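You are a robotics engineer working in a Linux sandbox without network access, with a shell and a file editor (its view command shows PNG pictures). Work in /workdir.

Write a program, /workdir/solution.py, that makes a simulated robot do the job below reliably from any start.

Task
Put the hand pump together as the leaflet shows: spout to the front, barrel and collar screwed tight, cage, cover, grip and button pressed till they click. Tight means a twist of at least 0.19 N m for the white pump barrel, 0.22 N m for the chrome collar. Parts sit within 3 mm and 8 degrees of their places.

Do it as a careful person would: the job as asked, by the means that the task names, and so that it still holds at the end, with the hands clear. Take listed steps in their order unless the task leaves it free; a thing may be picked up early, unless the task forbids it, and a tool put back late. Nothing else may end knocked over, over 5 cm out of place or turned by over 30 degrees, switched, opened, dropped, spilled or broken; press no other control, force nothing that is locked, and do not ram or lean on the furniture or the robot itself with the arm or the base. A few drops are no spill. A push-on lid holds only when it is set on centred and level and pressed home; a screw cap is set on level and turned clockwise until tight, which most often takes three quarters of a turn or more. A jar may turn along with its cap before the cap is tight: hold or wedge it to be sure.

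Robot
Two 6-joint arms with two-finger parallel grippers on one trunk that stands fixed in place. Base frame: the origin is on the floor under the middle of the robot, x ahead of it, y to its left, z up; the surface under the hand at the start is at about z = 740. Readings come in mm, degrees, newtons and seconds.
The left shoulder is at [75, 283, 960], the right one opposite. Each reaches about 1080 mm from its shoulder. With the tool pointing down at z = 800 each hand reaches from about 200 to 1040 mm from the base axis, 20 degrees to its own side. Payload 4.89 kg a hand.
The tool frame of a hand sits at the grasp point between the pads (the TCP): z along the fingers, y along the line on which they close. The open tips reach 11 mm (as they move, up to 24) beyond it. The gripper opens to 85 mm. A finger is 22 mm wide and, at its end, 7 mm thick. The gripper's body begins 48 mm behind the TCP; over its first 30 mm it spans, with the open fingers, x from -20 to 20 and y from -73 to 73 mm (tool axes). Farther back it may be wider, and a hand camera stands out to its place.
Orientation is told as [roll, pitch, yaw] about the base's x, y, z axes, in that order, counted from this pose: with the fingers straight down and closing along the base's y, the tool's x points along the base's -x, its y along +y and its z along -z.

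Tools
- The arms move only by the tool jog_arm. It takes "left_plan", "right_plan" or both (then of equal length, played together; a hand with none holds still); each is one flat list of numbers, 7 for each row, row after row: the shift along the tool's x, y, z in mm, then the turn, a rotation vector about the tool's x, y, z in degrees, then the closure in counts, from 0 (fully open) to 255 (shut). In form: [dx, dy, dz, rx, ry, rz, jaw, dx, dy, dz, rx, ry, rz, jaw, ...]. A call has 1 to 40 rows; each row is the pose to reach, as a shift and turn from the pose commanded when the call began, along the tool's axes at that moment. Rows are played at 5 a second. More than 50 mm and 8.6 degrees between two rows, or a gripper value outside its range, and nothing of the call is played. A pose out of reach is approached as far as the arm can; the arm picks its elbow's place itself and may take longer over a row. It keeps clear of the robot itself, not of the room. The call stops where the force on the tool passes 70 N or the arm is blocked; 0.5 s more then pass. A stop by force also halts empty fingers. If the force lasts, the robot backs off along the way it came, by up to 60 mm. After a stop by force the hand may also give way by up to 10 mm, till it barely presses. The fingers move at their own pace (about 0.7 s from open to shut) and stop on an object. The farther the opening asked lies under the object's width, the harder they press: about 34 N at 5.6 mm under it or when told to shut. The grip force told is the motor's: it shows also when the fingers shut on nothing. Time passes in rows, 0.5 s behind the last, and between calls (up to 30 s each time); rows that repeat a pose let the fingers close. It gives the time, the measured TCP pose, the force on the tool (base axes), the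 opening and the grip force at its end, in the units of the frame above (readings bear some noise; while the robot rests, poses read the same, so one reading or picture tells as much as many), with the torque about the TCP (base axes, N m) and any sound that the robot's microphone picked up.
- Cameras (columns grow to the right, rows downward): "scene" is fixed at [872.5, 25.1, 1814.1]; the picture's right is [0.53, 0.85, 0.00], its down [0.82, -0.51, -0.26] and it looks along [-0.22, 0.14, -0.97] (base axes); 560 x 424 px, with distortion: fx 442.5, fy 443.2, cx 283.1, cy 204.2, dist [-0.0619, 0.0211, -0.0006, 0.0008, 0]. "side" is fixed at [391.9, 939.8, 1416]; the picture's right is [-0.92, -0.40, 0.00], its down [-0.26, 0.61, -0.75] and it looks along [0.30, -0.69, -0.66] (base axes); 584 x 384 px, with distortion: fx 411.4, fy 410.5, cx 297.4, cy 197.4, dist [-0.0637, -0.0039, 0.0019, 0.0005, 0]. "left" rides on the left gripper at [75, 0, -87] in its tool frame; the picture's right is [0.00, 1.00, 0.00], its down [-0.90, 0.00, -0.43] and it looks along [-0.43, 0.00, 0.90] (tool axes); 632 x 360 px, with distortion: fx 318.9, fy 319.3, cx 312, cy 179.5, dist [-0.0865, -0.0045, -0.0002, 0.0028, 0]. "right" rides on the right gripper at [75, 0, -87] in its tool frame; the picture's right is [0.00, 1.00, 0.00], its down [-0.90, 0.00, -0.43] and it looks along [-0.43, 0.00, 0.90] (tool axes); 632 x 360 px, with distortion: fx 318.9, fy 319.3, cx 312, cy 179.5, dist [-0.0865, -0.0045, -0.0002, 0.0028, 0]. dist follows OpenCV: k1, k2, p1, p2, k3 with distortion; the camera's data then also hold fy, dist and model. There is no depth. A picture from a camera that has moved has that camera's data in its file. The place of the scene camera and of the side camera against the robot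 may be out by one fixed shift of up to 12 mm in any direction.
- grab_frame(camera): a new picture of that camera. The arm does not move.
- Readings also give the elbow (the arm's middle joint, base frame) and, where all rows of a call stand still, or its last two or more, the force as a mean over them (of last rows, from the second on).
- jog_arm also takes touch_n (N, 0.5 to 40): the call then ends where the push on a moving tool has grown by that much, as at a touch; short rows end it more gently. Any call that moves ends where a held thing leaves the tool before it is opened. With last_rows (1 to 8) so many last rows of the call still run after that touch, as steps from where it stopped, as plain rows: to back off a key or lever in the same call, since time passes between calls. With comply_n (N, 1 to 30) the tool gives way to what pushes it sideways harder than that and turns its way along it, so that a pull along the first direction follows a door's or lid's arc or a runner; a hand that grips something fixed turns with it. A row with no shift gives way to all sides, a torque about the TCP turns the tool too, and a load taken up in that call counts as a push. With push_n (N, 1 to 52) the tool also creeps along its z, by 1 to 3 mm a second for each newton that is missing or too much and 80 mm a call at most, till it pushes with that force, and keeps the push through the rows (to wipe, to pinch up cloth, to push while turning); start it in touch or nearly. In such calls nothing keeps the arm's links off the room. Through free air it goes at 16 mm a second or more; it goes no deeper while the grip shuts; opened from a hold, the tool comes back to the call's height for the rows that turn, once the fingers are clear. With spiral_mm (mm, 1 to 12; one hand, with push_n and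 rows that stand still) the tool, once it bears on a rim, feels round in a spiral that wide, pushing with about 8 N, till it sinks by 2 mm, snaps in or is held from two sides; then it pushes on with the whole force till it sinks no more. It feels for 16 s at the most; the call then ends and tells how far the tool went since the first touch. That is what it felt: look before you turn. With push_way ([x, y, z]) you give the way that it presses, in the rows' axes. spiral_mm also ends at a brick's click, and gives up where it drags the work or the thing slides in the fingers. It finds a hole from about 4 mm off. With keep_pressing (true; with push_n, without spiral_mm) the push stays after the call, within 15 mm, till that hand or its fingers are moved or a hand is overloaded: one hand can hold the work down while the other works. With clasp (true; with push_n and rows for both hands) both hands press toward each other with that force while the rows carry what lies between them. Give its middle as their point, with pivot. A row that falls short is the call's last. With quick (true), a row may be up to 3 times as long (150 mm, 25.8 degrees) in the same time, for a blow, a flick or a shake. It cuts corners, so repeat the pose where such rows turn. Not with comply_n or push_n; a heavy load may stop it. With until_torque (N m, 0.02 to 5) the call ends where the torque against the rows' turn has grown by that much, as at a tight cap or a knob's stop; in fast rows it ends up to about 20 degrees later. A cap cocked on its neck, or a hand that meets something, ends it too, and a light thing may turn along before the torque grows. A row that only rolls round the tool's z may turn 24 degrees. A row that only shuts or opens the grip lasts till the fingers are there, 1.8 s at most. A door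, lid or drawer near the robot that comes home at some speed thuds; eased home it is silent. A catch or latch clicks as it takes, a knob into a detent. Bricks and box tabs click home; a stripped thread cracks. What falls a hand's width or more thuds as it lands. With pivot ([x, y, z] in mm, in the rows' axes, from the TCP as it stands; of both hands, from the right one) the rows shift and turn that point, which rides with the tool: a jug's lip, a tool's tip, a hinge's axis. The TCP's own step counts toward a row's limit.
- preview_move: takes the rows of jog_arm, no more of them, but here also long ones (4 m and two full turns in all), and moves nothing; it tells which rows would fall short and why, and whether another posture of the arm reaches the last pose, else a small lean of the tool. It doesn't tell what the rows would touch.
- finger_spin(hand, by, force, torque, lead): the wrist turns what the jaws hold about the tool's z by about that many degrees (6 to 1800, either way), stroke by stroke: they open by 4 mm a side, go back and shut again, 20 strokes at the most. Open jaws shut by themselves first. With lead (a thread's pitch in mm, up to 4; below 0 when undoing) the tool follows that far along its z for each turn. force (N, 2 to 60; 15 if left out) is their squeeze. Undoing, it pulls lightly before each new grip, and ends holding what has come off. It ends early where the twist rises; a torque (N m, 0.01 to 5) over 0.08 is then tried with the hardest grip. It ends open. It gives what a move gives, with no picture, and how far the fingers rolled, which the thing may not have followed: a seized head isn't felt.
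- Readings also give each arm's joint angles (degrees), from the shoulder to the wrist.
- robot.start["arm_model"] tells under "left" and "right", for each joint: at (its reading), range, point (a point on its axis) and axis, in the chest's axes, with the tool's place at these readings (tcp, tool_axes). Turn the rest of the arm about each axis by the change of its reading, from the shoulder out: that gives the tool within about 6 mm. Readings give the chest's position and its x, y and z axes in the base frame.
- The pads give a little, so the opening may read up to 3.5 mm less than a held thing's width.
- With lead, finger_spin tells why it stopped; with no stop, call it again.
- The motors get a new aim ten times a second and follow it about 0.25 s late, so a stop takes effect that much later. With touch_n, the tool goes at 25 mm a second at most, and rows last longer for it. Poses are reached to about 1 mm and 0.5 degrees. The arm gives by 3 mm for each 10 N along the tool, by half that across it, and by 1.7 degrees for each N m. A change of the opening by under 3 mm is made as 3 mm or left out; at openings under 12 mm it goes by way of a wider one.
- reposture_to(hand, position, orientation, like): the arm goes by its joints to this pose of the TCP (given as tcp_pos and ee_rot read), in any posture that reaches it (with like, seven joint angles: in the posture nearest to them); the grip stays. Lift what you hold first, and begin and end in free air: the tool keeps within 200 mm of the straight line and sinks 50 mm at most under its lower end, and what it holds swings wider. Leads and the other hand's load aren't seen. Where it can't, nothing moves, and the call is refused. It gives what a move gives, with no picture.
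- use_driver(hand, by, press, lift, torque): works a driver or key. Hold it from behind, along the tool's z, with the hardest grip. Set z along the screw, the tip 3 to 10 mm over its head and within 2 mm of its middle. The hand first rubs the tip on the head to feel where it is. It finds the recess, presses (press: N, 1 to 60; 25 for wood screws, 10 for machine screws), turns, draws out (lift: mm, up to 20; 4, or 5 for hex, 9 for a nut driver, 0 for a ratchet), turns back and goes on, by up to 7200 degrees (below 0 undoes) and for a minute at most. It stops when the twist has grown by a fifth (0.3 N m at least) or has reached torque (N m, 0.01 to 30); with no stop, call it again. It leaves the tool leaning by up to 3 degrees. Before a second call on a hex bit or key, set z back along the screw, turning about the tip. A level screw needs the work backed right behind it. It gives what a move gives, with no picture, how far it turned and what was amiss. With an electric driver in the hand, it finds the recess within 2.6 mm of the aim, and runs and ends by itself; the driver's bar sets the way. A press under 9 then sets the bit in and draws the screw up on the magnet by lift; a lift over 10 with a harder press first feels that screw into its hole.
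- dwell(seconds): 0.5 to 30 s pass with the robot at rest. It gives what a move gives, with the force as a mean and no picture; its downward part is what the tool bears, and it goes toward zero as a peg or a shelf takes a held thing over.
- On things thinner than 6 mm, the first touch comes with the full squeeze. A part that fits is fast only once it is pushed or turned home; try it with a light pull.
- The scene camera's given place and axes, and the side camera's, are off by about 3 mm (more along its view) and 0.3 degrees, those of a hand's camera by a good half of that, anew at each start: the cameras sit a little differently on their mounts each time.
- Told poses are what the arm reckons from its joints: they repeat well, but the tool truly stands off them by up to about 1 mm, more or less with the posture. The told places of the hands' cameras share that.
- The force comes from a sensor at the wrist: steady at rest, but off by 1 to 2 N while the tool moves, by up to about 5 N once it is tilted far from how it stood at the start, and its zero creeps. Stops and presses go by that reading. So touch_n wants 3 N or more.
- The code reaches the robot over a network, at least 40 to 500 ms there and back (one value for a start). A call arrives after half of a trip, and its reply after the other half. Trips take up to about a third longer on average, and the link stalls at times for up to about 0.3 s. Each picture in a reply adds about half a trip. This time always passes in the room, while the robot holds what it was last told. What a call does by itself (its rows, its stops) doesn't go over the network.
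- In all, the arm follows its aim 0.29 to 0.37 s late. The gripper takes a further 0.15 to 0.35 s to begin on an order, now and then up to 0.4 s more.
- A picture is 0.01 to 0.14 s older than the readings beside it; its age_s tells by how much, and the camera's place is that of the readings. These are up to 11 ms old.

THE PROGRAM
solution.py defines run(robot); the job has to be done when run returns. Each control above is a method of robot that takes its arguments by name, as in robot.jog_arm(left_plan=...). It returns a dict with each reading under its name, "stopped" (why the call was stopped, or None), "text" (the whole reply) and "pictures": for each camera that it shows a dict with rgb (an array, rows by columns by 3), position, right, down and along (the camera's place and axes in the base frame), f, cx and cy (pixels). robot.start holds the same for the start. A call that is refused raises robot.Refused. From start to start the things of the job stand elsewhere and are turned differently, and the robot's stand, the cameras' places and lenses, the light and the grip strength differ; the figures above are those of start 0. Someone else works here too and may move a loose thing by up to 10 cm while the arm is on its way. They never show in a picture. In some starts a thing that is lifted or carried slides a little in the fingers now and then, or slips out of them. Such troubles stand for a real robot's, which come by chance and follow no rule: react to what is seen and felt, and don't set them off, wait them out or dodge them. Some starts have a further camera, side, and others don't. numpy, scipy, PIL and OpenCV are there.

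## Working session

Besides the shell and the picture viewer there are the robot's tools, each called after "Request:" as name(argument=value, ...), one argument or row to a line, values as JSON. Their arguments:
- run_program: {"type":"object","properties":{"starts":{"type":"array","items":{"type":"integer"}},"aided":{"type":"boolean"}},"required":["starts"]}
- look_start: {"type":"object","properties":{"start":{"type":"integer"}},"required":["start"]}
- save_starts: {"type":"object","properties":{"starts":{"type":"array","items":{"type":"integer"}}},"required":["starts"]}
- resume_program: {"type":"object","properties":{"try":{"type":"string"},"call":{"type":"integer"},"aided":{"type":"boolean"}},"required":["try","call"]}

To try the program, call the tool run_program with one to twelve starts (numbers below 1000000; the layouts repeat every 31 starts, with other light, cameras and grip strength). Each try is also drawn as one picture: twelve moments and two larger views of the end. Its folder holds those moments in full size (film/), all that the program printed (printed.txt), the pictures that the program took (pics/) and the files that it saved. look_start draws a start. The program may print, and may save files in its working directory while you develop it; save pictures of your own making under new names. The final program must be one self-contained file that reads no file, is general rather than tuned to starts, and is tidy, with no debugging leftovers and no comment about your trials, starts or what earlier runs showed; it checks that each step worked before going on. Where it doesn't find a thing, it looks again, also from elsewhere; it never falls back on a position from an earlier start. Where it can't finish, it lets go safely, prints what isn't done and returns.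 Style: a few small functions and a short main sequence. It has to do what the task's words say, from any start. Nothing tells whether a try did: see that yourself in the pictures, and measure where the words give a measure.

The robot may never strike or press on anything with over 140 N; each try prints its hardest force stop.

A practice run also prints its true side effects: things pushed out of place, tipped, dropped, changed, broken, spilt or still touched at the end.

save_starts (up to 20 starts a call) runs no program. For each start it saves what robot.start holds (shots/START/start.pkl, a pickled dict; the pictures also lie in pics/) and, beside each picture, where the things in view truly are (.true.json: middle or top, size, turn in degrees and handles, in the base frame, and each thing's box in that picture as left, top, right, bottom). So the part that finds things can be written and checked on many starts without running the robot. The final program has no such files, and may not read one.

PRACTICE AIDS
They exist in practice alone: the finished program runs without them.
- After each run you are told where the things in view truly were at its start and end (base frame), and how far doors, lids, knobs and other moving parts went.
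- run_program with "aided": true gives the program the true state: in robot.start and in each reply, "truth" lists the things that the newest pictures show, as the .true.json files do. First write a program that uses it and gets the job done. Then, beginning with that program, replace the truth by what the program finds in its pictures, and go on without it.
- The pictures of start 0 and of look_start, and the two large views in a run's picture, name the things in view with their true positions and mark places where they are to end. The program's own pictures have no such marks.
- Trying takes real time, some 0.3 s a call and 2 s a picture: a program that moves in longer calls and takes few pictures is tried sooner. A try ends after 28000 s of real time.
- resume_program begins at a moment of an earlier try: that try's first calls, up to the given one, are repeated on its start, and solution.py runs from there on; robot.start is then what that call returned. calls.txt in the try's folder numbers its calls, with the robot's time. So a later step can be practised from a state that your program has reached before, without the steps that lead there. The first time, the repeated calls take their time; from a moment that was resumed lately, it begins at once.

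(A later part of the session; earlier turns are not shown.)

View /workdir/runs/071_start2063/film.png

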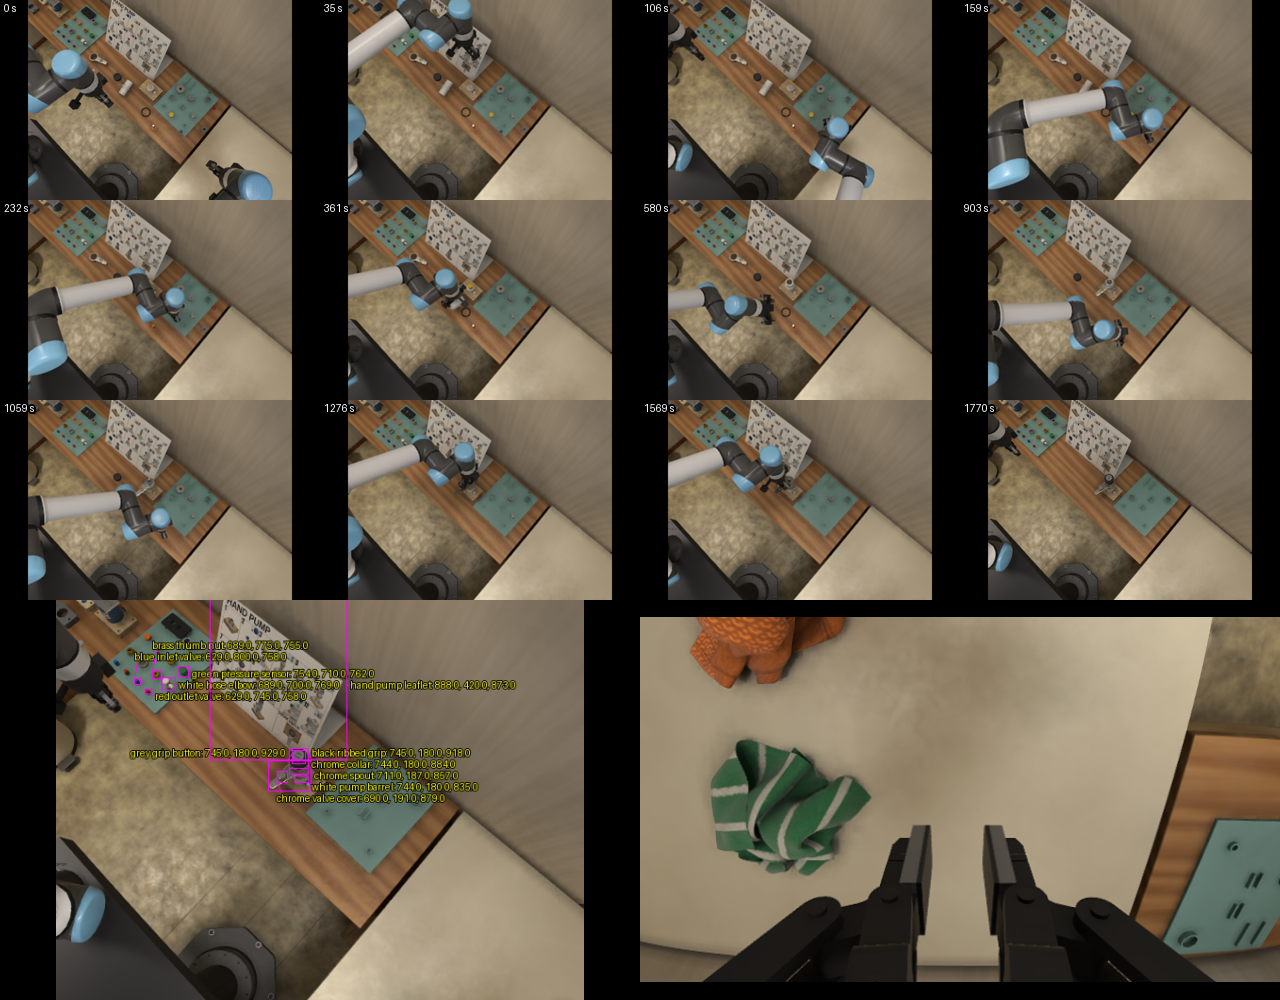

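```bash
cd /workdir; ls; wc -l src/*; cat src/h_job.py
```

```text
dev
pics
runs
shots
solution.py
src
start0
  217 src/a_shapes.py
   86 src/b_models.py
  207 src/c_vision.py
  323 src/d_find.py
  166 src/e_room.py
  212 src/f_arm.py
  137 src/g_plan.py
  385 src/h_job.py
   37 src/z_main.py
 1770 total


# ---------------------------------------------------------------- looking round

SURVEY = {"right": [(690, -100, 1080, 25.5), (690, -260, 1080, 25.5), (760, -260, 1060, 0), (760, -100, 1060, 0)],
          "left": [(690, y, 1080, 25.5) for y in (560, 400, 240, 80)] + [(725, 80, 1127, 0), (725, 240, 1127, 0)]}


def survey(arms, aside=0):
    """Looks over the whole table with both hand cameras and notes what stands where."""
    views = []
    for arm in arms[::-1]:
        own = []
        for x, y, z, pitch in SURVEY[arm.side]:
            R = about("y", pitch) @ DOWN
            arm.travel(arm.raised(pose([x, y + aside, z] - R @ CAMERA[:3, 3], R), 0, 0), OPEN)
            own.append(arm.look())
        arm.camera.balance(own)
        views += own
    arms[0].room.study(views)


def sight_in(arm, shape, T, point):
    """Looks at a point of a thing from all round, which fixes both the thing's pose and the camera's place on the hand."""
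    views = []
    for yaw, height in ((0, 75), (-70, 55), (-145, 85), (0, 125), (70, 85), (145, 55)):
        tools = pose(carry(T, point) + np.outer(height + np.arange(0, 80, 10), UP), about("z", yaw) @ DOWN)
        usable = (arm.reach(tools) > 0) & (arm.clearance(tools, OPEN, horizon=15) > 12) & arm.overhead(tools)
        if usable.any():
            arm.travel(tools[usable.argmax()], OPEN)
            views.append(arm.look())
    if len(views) > 2:
        T, = calibrate([shape], [centre_camera(shape, T, views)], views, (4, 3, 2, 2, 2))
    if len(views) < 3 or edge_support(shape, T, views) < 0.3:
        raise Trouble(f"the {arm.side} camera can't be sighted in")
    return T


def get_bearings(arms):
    """Fixes the cameras' places and the pump's axis, and then finds everything anew with the cameras so sighted in."""
    (left, right), room = arms, arms[0].room
    survey(arms)
    room.base = sight_in(left, BASE, room.base, 45 * UP)
    sight_in(right, BOARD, room.board, BOARD.corners.min(0) + 20 * UP)
    survey(arms)


def look_at(arms, part, back, point=None):
    """Three views of the place where a part was last seen."""
    point = carry(arms[0].room.parts[part], part.shape.middle if point is None else point)
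    for arm in sorted(arms, key=lambda arm: norm(point[:2] - arm.pan[:2]) - 150 * arm.sign - 1e3 * arm.sign * (point[2] > 820)):
        views = []
        while len(views) < 3 and (T := vantage(arm, point, part, views, back)) is not None:
            arm.travel(T, OPEN)
            views.append(arm.look())
        if views:
            return views
    raise Trouble(f"no camera gets near the {part.name}")


def locate(arms, part):
    """Finds a loose part afresh: where it was, then farther round, then on the whole table. Gives the views that show it."""
    room = arms[0].room
    for aside in (0, 0, 60, -50, 30, -25):
        if part not in room.parts:
            survey(arms, aside)
        if part in room.parts:
            views = look_at(arms, part, 70)
            if room.inspect(part, views):
                return views
            views += look_at(arms, part, 170)
            region = room.around(part, 160)
            del room.parts[part]
            room.parts.update(room.search([part], views, region, 4))
    raise Lost(f"the {part.name} is nowhere to be seen")


def scout(arms, part):
    """Locates a part, and then any tall one that has left its place nearby and could be in the hand's way."""
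    for other in arms[0].room.review(views := locate(arms, part)):
        locate(arms, other)
        views = locate(arms, part)
    return views


def sight_spout(arms):
    """Measures how the spout is turned on the barrel, and where its valve seat is."""
    room = arms[0].room
    views = look_at(arms, SPOUT, 70, [SPOUT_SEAT, 0, 36])
    hiding = [(part.shape, room.parts[part]) for part in room.fitted if part is not SPOUT]
    starts = room.home(SPOUT) @ pose([0, 0, 0], about("z", np.arange(-21, 21.1, 3)))
    fits = [fit(SPOUT.shape, T, views, (1, 1, 0.5, 0.01, 0.01, 3), hiding=hiding) for T in starts]
    T = max(fits, key=lambda T: edge_support(SPOUT.shape, T, views, hiding))
    room.parts[SPOUT] = fit(Shape(SPOUT.shape.bodies[1]), T, views, (1, 1, 0.3, 0.01, 0.01, 0.01), (2, 2), hiding=hiding)
    return departure(T, room.home(SPOUT))[5]


# ---------------------------------------------------------------- handling

def pick(arm, part, grasp, there, views):
    """Takes a part and lifts it; views are those that showed where it lies."""
    room, T = arm.room, arm.room.parts[part]
    room.failed_grasps.append(T @ grasp)
    arm.travel(backed(T @ grasp, HOVER), opening_for(part))
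    if views:
        views = [arm.look()] + [view for view in views if view.camera is arm.camera]
        T = fit(part.shape, T, views, (2, 2, 0.01, 0.01, 0.01, 2), (4, 3, 2, 2))
        if edge_support(part.shape, T, views[:1]) < 0.32:
            raise Trouble(f"the {part.name} is no longer where it was")
    goal = T @ grasp
    arm.slide(backed(goal, 25))
    arm.feel(shifted(goal, -2 * part.thin * UP), 1.5 + 2.5 * part.thin, 4, 9)
    if norm(arm.tool[:3, 3] - goal[:3, 3]) > 3.5:
        raise Trouble(f"the fingers met something on their way to the {part.name}")
    if part is SEAL:  # a soft grip needs the finger tips clear of the ground
        arm.slide(shifted(goal, (arm.tool[2, 3] - goal[2, 3] + 2.1) * UP))
    arm.take(max(part.width - 8, 0))
    if not arm.holds or not -2.5 - 9 * (part is SEAL) < arm.width - part.width < 2.5:
        raise Trouble(f"the fingers did not get the {part.name}")
    off = departure(np.linalg.inv(arm.tool) @ T, np.linalg.inv(grasp)) * [part is not GASKET, 0, 1, 0, 1, 1]
    arm.load = part, nudge(np.linalg.inv(there), off, np.linalg.inv(there)[:3, 3])
    if not room.threaded(part):
        arm.slide(shifted(arm.aim, LIFT * UP))
    room.failed_grasps.clear()


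def check_hold(arm):
    """Looks whether the part has slid in the fingers, and notes how it lies in them now. The gasket swings in its pinch."""
    (part, held), view = arm.load, arm.look()
    T = arm.tool @ held
    if part is GASKET:
        axes = T[:3, :3]
        slides, spread = grid(np.arange(-7.5, 8, 2.5), [0], (-2, 0, 2)) @ axes.T, (2, 0.7, 1, 4, 4, 0.1)
    else:
        across = unit(np.cross(arm.tool[:3, 1], UP))
        axes = np.c_[across, arm.tool[:3, 1], np.cross(across, arm.tool[:3, 1])]
        slides, spread = np.outer((0, 3, 6, 9), -UP), (0.3, 0.3, 1.5, 0.5, 3, 1)
    fits = [fit(part.shape, shifted(T, slid), [view], spread, (5, 4, 3, 2), axes) for slid in slides]
    scores = [edge_support(part.shape, U, [view]) - 0.006 * norm(slid) * (part is not GASKET) for slid, U in zip(slides, fits)]
    U = fits[np.argmax(scores)]
    if max(scores) > 0.3 and norm(carry(U, part.shape.corners) - carry(T, part.shape.corners)).max() > 2 * (part is not GASKET):
        arm.load = part, np.linalg.inv(arm.tool) @ U


def tool_for(arm, place):
    return place @ np.linalg.inv(arm.load[1])


def release(arm):
    part, held = arm.load
    arm.room.parts[part], arm.load = arm.tool @ held, None
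    arm.grip(opening_for(part) - 3)
    arm.slide(backed(arm.aim, HOVER - 10))


def set_down(arm, place):
    arm.travel(tool_for(arm, shifted(place, LIFT * UP)))
    check_hold(arm)
    arm.slide(tool_for(arm, shifted(place, 14 * UP)))
    arm.feel(tool_for(arm, shifted(place, -4 * UP)), 6, 4, 9)
    arm.room.laid[arm.load[0]] = place
    release(arm)


def landing(room, part):
    """The pose at which a part is let go. The gasket, held by its wall, is hooked over the barrel's top."""
    if part is not GASKET:
        return room.home(part)
    T = shifted(room.home(part), (room.entry(part) + 1 - room.home(part)[2, 3]) * UP)
    return nudge(T, np.r_[0, 0, 0, 6 * T[:3, 0]], carry(T, [0, GASKET_WALL, 0]))


def fetch(arms, part):
    """Gets a part into the left hand, upright; if it lies amiss or too far off, it is moved first."""
    left, room = arms[0], arms[0].room
    for _ in range(6):
        views = [] if room.standoff(part) < np.inf else scout(arms, part)
        if tilt(room.parts[part]) < 1:
            way = plan(left, part, fitting_grasps(part), landing(room, part)[None], 0)[1]
            if way:
                return pick(left, part, *way[:2], views)
        move(arms, part, views)
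    raise Trouble(f"the {part.name} can't be brought upright")


def make_room(arms):
    """Moves the parts aside that the growing pump would hem in."""
    room = arms[0].room
    for part in PARTS[PARTS.index(GASKET):]:
        if part in room.parts and room.crowded(carry(room.parts[part], part.shape.middle)[:2]):
            move(arms, part, scout(arms, part))


def move(arms, part, views):
    """Puts a part on a free spot: upright in the left arm's reach, or a step nearer to that."""
    best = (-np.inf, None, None)
    for option in plan_move(arms, part):
        best = max(best, option, key=lambda o: o[0])
        if best[0] > 0:
            break
    if best[1] is None:
        raise Trouble(f"there is no way to take the {part.name}")
    _, arm, (grasp, there, place) = best
    pick(arm, part, grasp, there, views)
    set_down(arm, place)


# ---------------------------------------------------------------- fitting

SEATED = 2.4  # mm by which a part that is home may be felt off its height
TIGHT, HOME = 0.28, 0.47  # N m that a screwed part must be felt to bear, and that show it to be at its thread's end
GIVE = 0.6  # mm by which arm and fingers give for each newton of a push


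def seat(arm, part):
    """Lowers the held part onto the pump as far as it goes; where it meets a rim, it tries a little aside."""
    room = arm.room
    place = landing(room, part)
    over = room.entry(part) - place[2, 3] + 5 * (part is GASKET)
    arm.travel(tool_for(arm, shifted(place, (over + 22) * UP)))
    check_hold(arm)
    for radius, way in [(0, 0), *itertools.product((1.4, 2.8), (0, 180, 60, 240, 120, 300))]:
        goal = tool_for(arm, shifted(place, about("z", float(way))[:, 0] * radius))
        arm.slide(shifted(goal, (over + 5) * UP))
        arm.feel(shifted(goal, -4 * UP), 4 + part.proud)
        if (arm.tool @ arm.load[1])[2, 3] < room.home(part)[2, 3] + part.proud:
            return
        arm.slide(shifted(goal, (over + 8) * UP), touch=15)
        if arm.stopped:
            return
    raise Trouble(f"the {part.name} does not go on")


def from_above(T, height, opening, yaw=0.0):
    """The tool pose that has the finger tips at a height on the axis of a pose."""
    return pose(T[:3, 3] + (height + tip_reach(opening)) * UP, about("z", yaw) @ DOWN)


def screw(arm, part, by):
    """Turns a part on its thread by some degrees at most, lets go of it, and tells whether it got tight."""
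    arm.room.parts[part], arm.load = arm.room.home(part), None
    arm.order(arm.robot.finger_spin, hand=arm.side, by=by, force=30, torque=0.45, lead=2)
    arm.aim, arm.opening, tight = arm.tool, arm.width, "rose to the torque" in arm.stopped
    arm.slide(backed(arm.aim, HOVER - 10))
    return tight


def reach_round(arm, part):
    """Lowers the open fingers round a part that sits on its thread."""
    grasp = from_above(arm.room.home(part), part.tips, part.width)
    arm.travel(backed(grasp, HOVER), opening_for(part) + 6)
    arm.feel(grasp, 2, step=9)
    if norm(arm.tool[:3, 3] - grasp[:3, 3]) > 4:
        raise Trouble(f"the fingers do not get round the {part.name}")


def draw_up(arm, part):
    """Turns a part on in small steps until the wrist feels its twist, and tells the most that it felt."""
    zero, most = arm.twist, 0
    arm.grip(part.width - 14)
    for _ in range(40):
        arm.play((arm.aim @ pose([0, 0, 0], about("z", 0.7)))[None])
        most = max(most, arm.twist - zero)
        if most > HOME:
            break
    arm.grip(opening_for(part) + 6)
    arm.slide(backed(arm.aim, HOVER - 10))
    return most


def tighten(arm, part):
    """Screws a part down and measures that it is tight. Drawing up the collar draws up the barrel under it as well."""
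    reach_round(arm, part)
    if not screw(arm, part, 720):
        raise Trouble(f"the {part.name} does not screw down")
    reach_round(arm, part)
    twist = draw_up(arm, part)
    if twist < TIGHT:
        raise Trouble(f"the {part.name} does not get tight")
    print(f"The {part.name} is tight at {twist:.2f} N m.")


def centre_gasket(arm):
    """Shuts the fingers round the barrel's top from two sides, so that a gasket which hangs there drops down."""
    home, height = arm.room.home(BARREL), BARREL.shape.height
    for yaw in (0.0, 90.0):
        arm.travel(from_above(home, height + 20, OPEN, yaw), OPEN)
        arm.feel(from_above(home, height - 6, OPEN, yaw), 2, step=9)
        arm.grip(55)
        arm.grip(OPEN)


def press(arm, part, yaw):
    """Pushes on a part with the finger tips, until it clicks if it should, and tells how high it then stands."""
    home = arm.room.home(part)
    down = from_above(home, part.top, part.straddle, yaw)
    start = max(arm.room.entry(part) - home[2, 3] + 3, 12) if part.straddle else 12
    arm.travel(shifted(down, (start + 12) * UP), part.straddle)
    arm.slide(shifted(down, start * UP))
    arm.feel(shifted(down, -5 * UP), 6.5, 7)
    for force in (22, 36, 50) if part.clicks else () if part.screws or part is GASKET else (15,):
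        height = arm.tool[2, 3] - down[2, 3]
        if -SEATED < height < part.proud and (not arm.room.latched(part) if part.clicks else height > 1.5):
            arm.play(np.array([arm.aim] * 8), push_n=force)
            arm.slide(shifted(arm.aim, (GIVE * force + 5) * UP))
            arm.feel(shifted(down, -5 * UP), 6.5, 7)
    height = arm.tool[2, 3] - down[2, 3]
    if part.straddle:
        if arm.squeeze > 1.5:  # the part stands askew between the fingers
            height = max(height, 2 * SEATED)
        arm.grip(part.straddle + 10)
    arm.slide(shifted(down, (start + 12) * UP))
    return height


def push_home(arm, part):
    """Pushes a part down, a ring that hangs askew from several sides, and notes where it then is."""
    room, home = arm.room, arm.room.home(part)
    room.parts[part] = home
    if part is GASKET:
        centre_gasket(arm)
    for yaw in (0.0, 45.0, -45.0, 90.0) if part.thin else (0.0,):
        height = press(arm, part, yaw)
        if height < SEATED:
            break
    room.parts[part] = shifted(home, height * UP)
    if height < -SEATED:
        room.drop(part)


def install(arms, part):
    """Fits one part and checks that it is home. One that was left on the pump is felt for first."""
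    left, room = arms[0], arms[0].room
    if room.standoff(part) < np.inf:
        push_home(left, part)
    if room.standoff(part) > SEATED:
        fetch(arms, part)
        if not room.threaded(part):
            seat(left, part)
        if part.screws:
            screw(left, part, 980)
        else:
            release(left)
        push_home(left, part)
    if room.standoff(part) > SEATED:
        raise Trouble(f"the {part.name} is not on its seat")
    if part.clicks and not left.clicked:
        raise Trouble(f"the {part.name} has not clicked")
    room.parts[part], left.clicked = room.home(part), False
    room.fitted.append(part)


def true_spout(arms):
    """Turns the spout back to the front if the collar has dragged it along."""
    left, room = arms[0], arms[0].room
    for tolerance in (1, 1.2, 2, 3):
        if abs(sight_spout(arms)) < tolerance:
            return
        grasps = pose([82, 0, 14 + tip_reach(20)], about("z", [0.0, 180]) @ DOWN)
        grasp = grasps[np.argmax(ease(left, SPOUT, room.parts[SPOUT] @ grasps, 34))]
        left.travel(backed(room.parts[SPOUT] @ grasp, HOVER), 34)
        left.feel(room.parts[SPOUT] @ grasp, 2)
        left.grip(18)
        left.slide(room.home(SPOUT) @ grasp)
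        left.grip(34)
        left.slide(backed(left.aim, HOVER))
    raise Trouble("the spout does not point to the front")


def recover(arm):
    """Gets a hand away from where it is, and sets down what it holds."""
    if arm.load:
        part, held = arm.load
        arm.slide(shifted(arm.aim, HOVER * UP))
        spots = arm.room.spots(part, [arm])
        if not len(spots):
            raise Trouble(f"there is no free place for the {part.name}")
        places, worth = next(resting_places(part, spots, True, arm.pan))
        load, arm.load = arm.load, None
        worth = worth + ease(arm, part, places @ np.linalg.inv(held), opening_for(part))
        arm.load = load
        set_down(arm, places[worth.argmax()])
    elif arm.clearance(arm.aim[None], arm.width, horizon=16)[0] < 15 or not arm.overhead(arm.aim[None])[0]:
        arm.grip(min(max(arm.opening, arm.width) + 8, OPEN))
        arm.slide(backed(arm.aim, HOVER - 10))
```

```bash
cd /workdir; cat src/z_main.py; cat dev/probe.py; cat dev/build.py; cat runs/071_start2063/printed.txt
```

```text
def persist(arms, step, *what):
    """Tries a step again after trouble, a few times."""
    for left in range(9, -1, -1):
        try:
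            return step(*what)
        except Trouble as trouble:
            print(trouble)
            for arm in arms:
                with contextlib.suppress(Trouble):
                    recover(arm)
            if not left:
                raise


def run(robot):
    room = Room()
    left, right = arms = [Arm(robot, side, room) for side in ("left", "right")]
    left.other, right.other = right, left
    try:
        persist(arms, get_bearings, arms)
        persist(arms, make_room, arms)
        for part in PARTS:
            if part is VALVE:
                persist(arms, sight_spout, arms)
            persist(arms, install, arms, part)
            if part is COLLAR:
                persist(arms, true_spout, arms)
            if part.screws:
                persist(arms, tighten, left, part)
        print("The pump is put together." if room.latched(BUTTON) else "All parts are on, but a catch has come out again.")
    except (Trouble, Lost) as trouble:
        print(f"Stopped: {trouble}. Not done:", ", ".join(part.name for part in PARTS if part not in room.fitted))
    for arm in arms:
        with contextlib.suppress(Trouble):
            arm.travel(arm.rest)
def run(robot):
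    print(robot.start["text"][:1100])
import sys,glob,pickle,base64,zlib
s=''.join(open(f).read() for f in sorted(glob.glob('/workdir/src/*.py')))
for extra in sys.argv[1:]:
    if '@' in extra:   # try@call : resume state
        t,n=extra.split('@'); d=pickle.load(open(f'/workdir/runs/{t}/rec.pkl','rb'))['snaps'][int(n)]
        s+='\nRESUME=%r\n'%base64.b64encode(zlib.compress(pickle.dumps((int(n),d)))).decode()
    else: s+='\n\n'+(open(f'/workdir/dev/{extra}.py').read() if '=' not in extra else extra+'\n')
open('/workdir/solution.py','w').write(s); compile(s,'solution.py','exec'); print(len(s.split('\n')),'lines')
the barrel slipped out of the fingers
The barrel is tight at 0.72 N m.
the spout slipped out of the fingers
the spout slipped out of the fingers
the seal slipped out of the fingers
The collar is tight at 0.50 N m.
The pump is put together.
```

```bash
cd /workdir; cat src/f_arm.py; sed -n 1,90p src/b_models.py
```

```text
# ---------------------------------------------------------------- the arms

OPEN, UPPER_ARM, FOREARM = 85.0, 425.0, 392.2
HAND = np.array([(0, 0, -88, 44), (0, 0, -135, 45), (0, 0, -185, 48), (75, 0, -87, 32), (45, 0, -112, 32)], float)


@functools.cache
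def finger_points(width):
    bodies = fingers(width).bodies
    return np.vstack([b.corners for b in bodies]
                     + [line for k, b in enumerate(bodies) for line, _ in b.outline(None, 5 if k < 2 else 18, ())])


class Arm:
    """An arm: aim is the pose it was told, tool the pose it reads, and load the part it holds with its pose in the tool."""

    def __init__(self, robot, side, room):
        self.robot, self.side, self.room, self.camera = robot, side, room, Camera()
        self.sign = 1 if side == "left" else -1
        self.pan = np.array([60.0, 420.0 * self.sign, robot.start["chest position"][2]])
        self.rest = pose([520, 540 * self.sign, 1060], DOWN)
        self.opening, self.load, self.clicked, self.other = OPEN, None, False, None
        self.read(robot.start)
        self.aim = self.tool

    def read(self, reply):
        rotation = Rotation.from_euler("xyz", reply[self.side + "_ee_rot"], degrees=True).as_matrix()
        self.tool = pose(reply[self.side + "_tcp_pos"], rotation @ DOWN)
        self.width, self.stopped = reply[self.side + "_grip_width"], reply["stopped"] or ""
        self.squeeze, self.twist = reply[self.side + "_grasp_force"], reply[self.side + "_ft_torque"][2]
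        self.holds = self.width > 2 and self.squeeze > 3
        heard = reply["text"].partition("heard:")[2].partition("\n")[0]
        self.clicked |= "snap" in heard or "click" in heard
        self.room.catches += heard.count("snap") + heard.count("click") - heard.count("pop")

    def order(self, control, **arguments):
        try:
            self.read(control(**arguments))
        except self.robot.Refused as refusal:
            raise Trouble(f"the robot refused: {refusal}") from None

    def wrist(self, position, axis):
        """The direction from which the last joint counts, and the places of the wrist's three joints."""
        last = position - 242 * axis
        x, y = np.moveaxis((last - self.pan)[..., :2], -1, 0)
        heading = np.arctan2(y, x) + self.sign * np.arcsin(np.minimum(134 / np.hypot(x, y), 1))
        side = np.stack([-np.sin(heading), np.cos(heading), 0 * heading], -1)
        zero = unit(np.cross(side, axis))
        return zero, np.stack([last, last + 99.7 * zero, last + 99.7 * zero + 134 * self.sign * side], -2)

    def spin(self, T):
        """The angle of the last joint."""
        zero = self.wrist(T[..., :3, 3], T[..., :3, 2])[0]
        return np.degrees(np.arctan2(-np.sum(zero * T[..., :3, 1], -1), np.sum(zero * T[..., :3, 0], -1)))

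    def reach(self, T):
        """How much reach is left at a pose; below 0 if the arm can't get there."""
        left = UPPER_ARM + FOREARM - 5 - norm(self.wrist(T[..., :3, 3], T[..., :3, 2])[1][..., 2, :] - self.pan)
        return np.where((abs(self.spin(T)) < 169) & (tilt(T) > 123), left, -1)

    def balls(self, T):
        """The middles and radii of balls round the hand's body, the wrist and the forearm."""
        joints = self.wrist(T[..., :3, 3], T[..., :3, 2])[1]
        back, far = unit(self.pan - joints[..., 2:, :]), norm(self.pan - joints[..., 2:, :])[..., None]
        cosine = np.clip((far ** 2 + FOREARM ** 2 - UPPER_ARM ** 2) / (2 * FOREARM * far), -1, 1)
        way = cosine * back + np.sqrt(1 - cosine ** 2) * unit(UP - back * back[..., 2:])
        forearm = joints[..., 2:, :] + np.arange(0, 211, 70)[:, None] * way
        return np.concatenate([carry(T, HAND[:, :3]), joints[..., :2, :], forearm], -2), np.r_[HAND[:, 3], 55, 55, [72] * 4]

    def clearance(self, T, width, without=(), horizon=8):
        """How far the arm and its load stay from the room at a stack of poses."""
        points = finger_points(round(width))
        if self.load:
            part, held = self.load
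            points, without = np.vstack([points, carry(held, part.shape.skin[0][:120])]), [part]
        middles, radii = self.balls(T)
        body = self.room.distance(middles, radii.max() + horizon, without) - radii
        return np.minimum(self.room.distance(carry(T, points), horizon, without).min(-1), body.min(-1))

    def overhead(self, T):
        """Whether the open fingers are higher than the loose parts round them, at a stack of poses."""
        return carry(T, finger_points(OPEN))[..., 2].min(1) > self.room.skyline(T[:, :2, 3]) + 6

    def leg(self, a, b, fineness=1):
        """Poses a row apart from a to b, with the last joint turning the way that its range allows."""
        def between(t):
            position, axis = (np.outer(1 - t, a[:3, k]) + np.outer(t, b[:3, k]) for k in (3, 2))
            axis, spin = unit(axis), np.radians(np.interp(t, (0, 1), (self.spin(a), self.spin(b))))[:, None]
            zero = self.wrist(position, axis)[0]
            x = np.cos(spin) * zero + np.sin(spin) * np.cross(axis, zero)
            return pose(position, np.stack([x, np.cross(axis, x), axis], -1))

        rough = Rotation.from_matrix(between(np.linspace(0, 1, 13))[:, :3, :3])
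        turned = 12 * np.degrees((rough[1:] * rough[:-1].inv()).magnitude().max())
        stride = 46 if not self.load else 9 if self.load[0] is BALL else 18
        rows = int(max(norm(b[:3, 3] - a[:3, 3]) / stride, turned / 7.8)) + 1
        return between(np.linspace(0, 1, rows * fineness + 1)[1:])

    def raised(self, T, height, pull):
        """A pose lifted to a height and drawn in toward the shoulder, as far as asked or as its reach needs."""
        inward = unit((self.pan - T[:3, 3]) * [1, 1, 0])
        options = shifted(T, UP * max(height - T[2, 3], 0) + np.outer(np.arange(pull, 300, 10), inward))
        return options[np.argmax(self.reach(options) > 3)]

    def route(self, goal, width):
        """The shortest way to a pose that keeps off the room: up, across and down."""
        hang = carry(self.load[1], self.load[0].shape.corners)[:, 2].max() if self.load else 0
        heights = TABLE + max(hang, 24) + np.arange(65 if self.load else 115, 330, 25)
        near = norm(goal[:2, 3] - self.aim[:2, 3]) < 45
        best, least = None, np.inf
        for back, height, pull in itertools.product((0, 70), [0] * bool(near) + list(heights), (0, 90)):
            if back and best:
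                break
            out, over = backed(self.aim, back), backed(goal, back)
            keys = [self.aim, out, self.raised(out, height, pull), self.raised(over, height, pull), over, goal]
            legs = [(a, b) for a, b in itertools.pairwise(keys) if not np.allclose(a, b)] or [(goal, goal)]
            path = np.concatenate([self.leg(a, b, 2 if self.load else 3) for a, b in legs])
            if len(path) < least and self.reach(path[3:]).min(initial=0) >= 0:
                gaps = self.clearance(path, width, horizon=16)
                cost = len(path) + np.sum(np.maximum(15 - gaps, 0) ** 2) / 6
                if cost < least and gaps.min() > min(gaps[0], 1.5) - 0.5:
                    best, least = legs, cost
        if best is None:
            raise Trouble(f"there is no free way for the {self.side} arm")
        path = np.concatenate([rows for a, b in best for rows in (self.leg(a, b), b[None])] + [goal[None]])
        return self.lowered(path, width) if self.load else path

    def lowered(self, path, width):
        """A way made to run as low as the room allows, so that the load can't fall far."""
        (part, held), keys = self.load, np.concatenate([self.aim[None], path])
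        spare = carry(keys @ held, part.shape.corners)[..., 2].min(1) - TABLE - 45
        sinks = np.minimum.outer(spare.clip(0), np.arange(0, 200, 10))
        options = shifted(keys[:, None], -sinks[..., None] * UP)
        free = (self.clearance(options, width, horizon=20) > 19) & (self.reach(options) > 0)
        lowest = keys[:, 2, 3] - np.max(sinks * np.cumprod(free, 1), 1)
        lowest[[0, -1]] = keys[[0, -1], 2, 3]
        heights = np.max(lowest - 2 * norm(keys[:, None, :2, 3] - keys[:, :2, 3]), 1)
        keys = shifted(keys, np.outer(np.minimum(heights - keys[:, 2, 3], 0), UP))
        low = np.concatenate([self.leg(a, b) for a, b in itertools.pairwise(keys) if not np.allclose(a, b)] + [path[-2:]])
        gaps = [self.clearance(way, width, horizon=12).min() for way in (low, path)]
        return low if gaps[0] >= gaps[1] - 0.5 else path

    def play(self, path, **options):
        """Runs through poses until they end or the robot stops."""
        while len(path):
            steps = np.linalg.inv(self.aim) @ path[:40]
            turns = Rotation.from_matrix(steps[:, :3, :3]).as_rotvec(degrees=True)
            count = max(1, np.argmin(np.append((norm(turns) < 170) & (norm(np.diff(turns, axis=0, prepend=0)) < 8.5), False)))
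            rows = np.c_[steps[:count, :3, 3], turns[:count], np.full(count, np.clip((85.3 - self.opening) / 0.335, 0, 255))]
            self.order(self.robot.jog_arm, **{self.side + "_plan": rows.ravel().tolist()}, **options)
            self.follow(path[count - 1])
            if self.load and ("left the tool" in self.stopped or not self.holds):
                part, held = self.load
                self.room.parts[part], self.load = self.tool @ held, None
                if self.room.standoff(part) == np.inf:
                    self.room.drop(part)
                raise Trouble(f"the {part.name} slipped out of the fingers")
            path = path[:0] if self.stopped else path[count:]

    def follow(self, goal):
        """Keeps track of the pose that the arm was told, which its readings only scatter round."""
        if "row's line" in self.stopped:
            way = unit(goal[:3, 3] - self.aim[:3, 3])
            goal = pose(self.aim[:3, 3] + way * (way @ (self.tool[:3, 3] - self.aim[:3, 3])), goal[:3, :3])
        off = departure(self.tool, goal)
        adrift = norm(off[:3]) > 2 or norm(off[3:]) > 2 or "now the measured" in self.stopped
        self.aim = self.tool if adrift else nudge(goal, off * (0 if self.stopped else 0.25), goal[:3, 3])

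    def travel(self, goal, opening=None):
        """Goes to a pose through free air, once the other arm is out of the way."""
        if goal is not self.rest and norm(self.other.aim[:3, 3] - self.other.rest[:3, 3]) > 10:
            self.other.travel(self.other.rest)
        path = self.route(goal, self.width if opening is None else opening)
        self.opening = self.opening if opening is None else opening
        self.play(path)
        if self.stopped or norm(self.tool[:3, 3] - goal[:3, 3]) > 5:
            raise Trouble(f"the {self.side} arm did not get where it should: {self.stopped}")

    def slide(self, goal, touch=None, step=9.0):
        """Goes straight to a pose; with a touch force it feels its way, and slowly at the end."""
        way = departure(goal, self.aim)
        length = max(norm(way[:3]), 0.1)
        stride = min(15 if self.load else 30, 7 * length / (norm(way[3:]) + 0.1))
        marks = np.r_[0:8:2.5, 10:length:step] if touch else np.r_[0, 0:length:stride]
        path = np.array([nudge(self.aim, way * (1 - mark / length), self.aim[:3, 3]) for mark in marks[marks < length][::-1]])
        self.play(path, **({"touch_n": touch} if touch else {}))

    def feel(self, goal, least, touch=5, step=3.5):
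        """Feels its way toward a pose; a touch more than the least distance short of it is made sure of."""
        for _ in range(3):
            before = self.tool
            self.slide(goal, touch, step)
            if norm(self.tool[:3, 3] - goal[:3, 3]) < least or norm(self.tool[:3, 3] - before[:3, 3]) < 1.5:
                break

    def grip(self, opening):
        self.opening = opening
        self.play(self.aim[None])

    def take(self, opening):
        """Shuts the fingers and waits for them to come to rest, which takes a while on rubber."""
        for _ in range(7):
            width, squeeze = self.width, self.squeeze
            self.grip(opening)
            if abs(self.width - width) < 0.5 and abs(self.squeeze - squeeze) < 2.5:
                break

    def look(self):
        picture = self.robot.grab_frame(camera=self.side)["pictures"][self.side]
        return self.room.hide(View(picture, self.camera, self.tool, self.width))


# ---------------------------------------------------------------- the things of the job

BOARD_COLOUR, WOOD, GREY, BLUE, GREEN, YELLOW, ORANGE, RED, UNSEEN = range(9)
HUES = np.array([(0, 0), (0.5, -0.33), (0.24, 0.02), (-0.1, 0.5), (-0.3, -0.4), (0.33, -0.75), (0.8, -0.55), (1.0, -0.05)])


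ANY, BLACK, MATT, WHITE, CHROME = (-3, 3), (-3, -0.55), (-0.5, 0.25), (0.0, 3), (-0.5, 3)
SPOUT_SEAT, GASKET_WALL = 56.0, 24.3


@dataclasses.dataclass(eq=False)
class Part:
    """A pump part. Its frame has the origin at its foot and z up, as it sits in the pump."""

    name: str
    colour: int
    shade: tuple  # how light it is beside the board (natural logarithm, least and most)
    shape: Shape
    width: float  # the opening of the fingers that hold it
    hold: tuple  # lowest and highest z of the stretch that they may take
    tips: float  # z of their tips while it is fitted
    seat: float  # height of its foot over the table when it is home
    proud: float  # how much higher it may stand when it is let go
    straddle: float = 0  # the opening of the fingers that push it home
    top: float = 0  # z at which they push, if that is not its very top
    screws: bool = False
    clicks: bool = False

    def __post_init__(self):
        self.coloured = Shape(self.shape.bodies[0]) if self.colour == ORANGE else self.shape
        self.thin = self.shape.height < 6
        self.top = self.top or np.ceil(self.shape.height)


BALL = Part("ball", BLUE, ANY, Shape(Sphere(7.9)), 16, (7, 9), 4.3, 61, 2.5, top=15.5)
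CAGE = Part("cage", YELLOW, ANY, Shape(Tube(10.1, 13.1, 0, 19), Tube(0, 13.1, 19, 21.3)), 26, (1, 22), 6, 60, 3, top=21.6, clicks=True)
BARREL = Part("barrel", GREY, WHITE, Shape(Tube(14.5, 20, 0, 40), Tube(14.5, 27, 40, 45), Tube(14.5, 20, 45, 90)),
              39.5, (47, 90), 62, 50, 8, straddle=26, screws=True)
GASKET = Part("gasket", GREY, BLACK, Shape(Tube(20.8, 27.5, 0, 4)), 7, (0, 4), 0.4, 95, 48, straddle=46)
SPOUT = Part("spout", GREY, CHROME, Shape(Tube(22, 28, 0, 28), Tube(5.5, 8.4, 28, 35.5, SPOUT_SEAT), Tube(0, 6, 0, 12, 88),
                                          Hull([(x, i * y, z) for x, y in ((23.5, 16), (96, 9)) for i in (-1, 1) for z in (12, 28)])),
             56, (0, 28), 10, 99, 3, straddle=44, top=28)
PLUNGER = Part("plunger", ORANGE, ANY, Shape(Tube(0, 13.3, 0, 10), Tube(0, 6, 10, 98)), 12, (30, 98), 72, 82, 20)
BUSH = Part("bush", GREY, MATT, Shape(Tube(6.6, 14.2, 0, 6.8), Tube(6.6, 18.5, 6.8, 15.6)), 36.7, (6.5, 16), 8.8, 133, 9, straddle=16)
SEAL = Part("seal", RED, ANY, Shape(Tube(6.5, 12.5, 0, 5)), 25, (0, 5), 0.4, 149, 6, straddle=15)
COLLAR = Part("collar", GREY, CHROME, Shape(Tube(20.5, 24, 0, 28), Tube(6.8, 24, 28, 34)),
              48, (0, 34), 14, 127, 8.5, straddle=20, screws=True)
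VALVE = Part("valve", GREEN, ANY, Shape(Tube(0, 4.3, 0, 7), Tube(0, 6.5, 7, 16.1), Tube(0, 5.1, 16.1, 17.6)),
             13, (7, 17), 9.5, 127, 4.5)
COVER = Part("cover", GREY, CHROME, Shape(Tube(9, 11.9, 0, 19), Tube(0, 11.8, 19, 21.6), Tube(0, 10.5, 21.6, 23)),
             24, (0, 23), 9, 127, 5, clicks=True)
GRIP = Part("grip", GREY, BLACK, Shape(Tube(6.3, 23.3, 0, 12), Tube(0, 23.3, 12, 15), Tube(16.5, 23.3, 15, 20)),
            46.5, (0, 20), 5, 168, 9, top=14, clicks=True)
BUTTON = Part("button", GREY, MATT, Shape(Tube(0, 15.7, 0, 13.6)), 32, (0, 14), 7, 182.2, 7, clicks=True)
PARTS = (BALL, CAGE, BARREL, GASKET, SPOUT, PLUNGER, BUSH, SEAL, COLLAR, VALVE, COVER, GRIP, BUTTON)
DRUMS = (CAGE, COLLAR, COVER, GRIP, BUTTON)  # these have the same outline either way up

BLOCK = Shape(box((-42, 42), (-60, 60), (0, 20)))
NECK = Shape(Tube(0, 20, 40, 50), Tube(0, 14, 50, 60), Tube(6.2, 9, 60, 64))
NUT = Shape(Hull([(23.1 * np.cos(a), 23.1 * np.sin(a), z) for a in np.arange(6) * np.pi / 3 for z in (20, 40)]),
            box((-6, 6), (-41, -20), (26, 38)))
BASE = Shape(*BLOCK.bodies, *NUT.bodies, *NECK.bodies)

BOARD = Shape(box((-150, 150), (-125, 125), (0, 8)))
NESTS = [(Shape(Tube(inner, outer, 8, top)), np.array([x, y, 0])) for x, y, inner, outer, top in
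         ((-105, -80, 4.5, 8, 16), (-105, 80, 4.5, 8, 16), (-35, 80, 14, 17.5, 16), (100, -80, 13.5, 17.5, 20))]
NESTS += [(Shape(box(xs, (y - 2.5, y + 2.5), (8, 16))), np.zeros(3)) for xs, ys in
          (((-50, -20), (-9, 9)), ((20, 50), (-13, 2.5)), ((70, 130), (45, 85))) for y in ys]
LEAFLET = Shape(Hull([(x, y, z) for x, z in ((0, 0), (0, 4), (187, 265), (193, 261), (193, 0)) for y in (-210, 210)]))


def tip_reach(width):
    """How far the finger tips stand beyond the TCP."""
    return np.sqrt(57.5 ** 2 - (width / 2 - 5.5) ** 2) - 33.2


def fingers(width):
    """The fingers and their links in the tool frame."""
    pad = [(11, 0, 0), (11, 7.5, 0), (11, 0, 38), (11, 7.5, 38)]
    back = [(8, 7, 6), (8, 10.5, 14), (8, 7, 38), (8, 13, 38)]
    link = [(19.5, 1, 39), (19.5, 12, 39), (14, 29, 46), (14, 31, 55), (19.5, 31, 90),
            (19.5, 7 - width / 2, 90), (14, 68 - width / 2, 97)]
    return Shape(*[Hull([(i * x, side * (width / 2 + y), tip_reach(width) - behind) for x, y, behind in piece for i in (-1, 1)])
                   for piece in (pad, back, link) for side in (-1, 1)])
```

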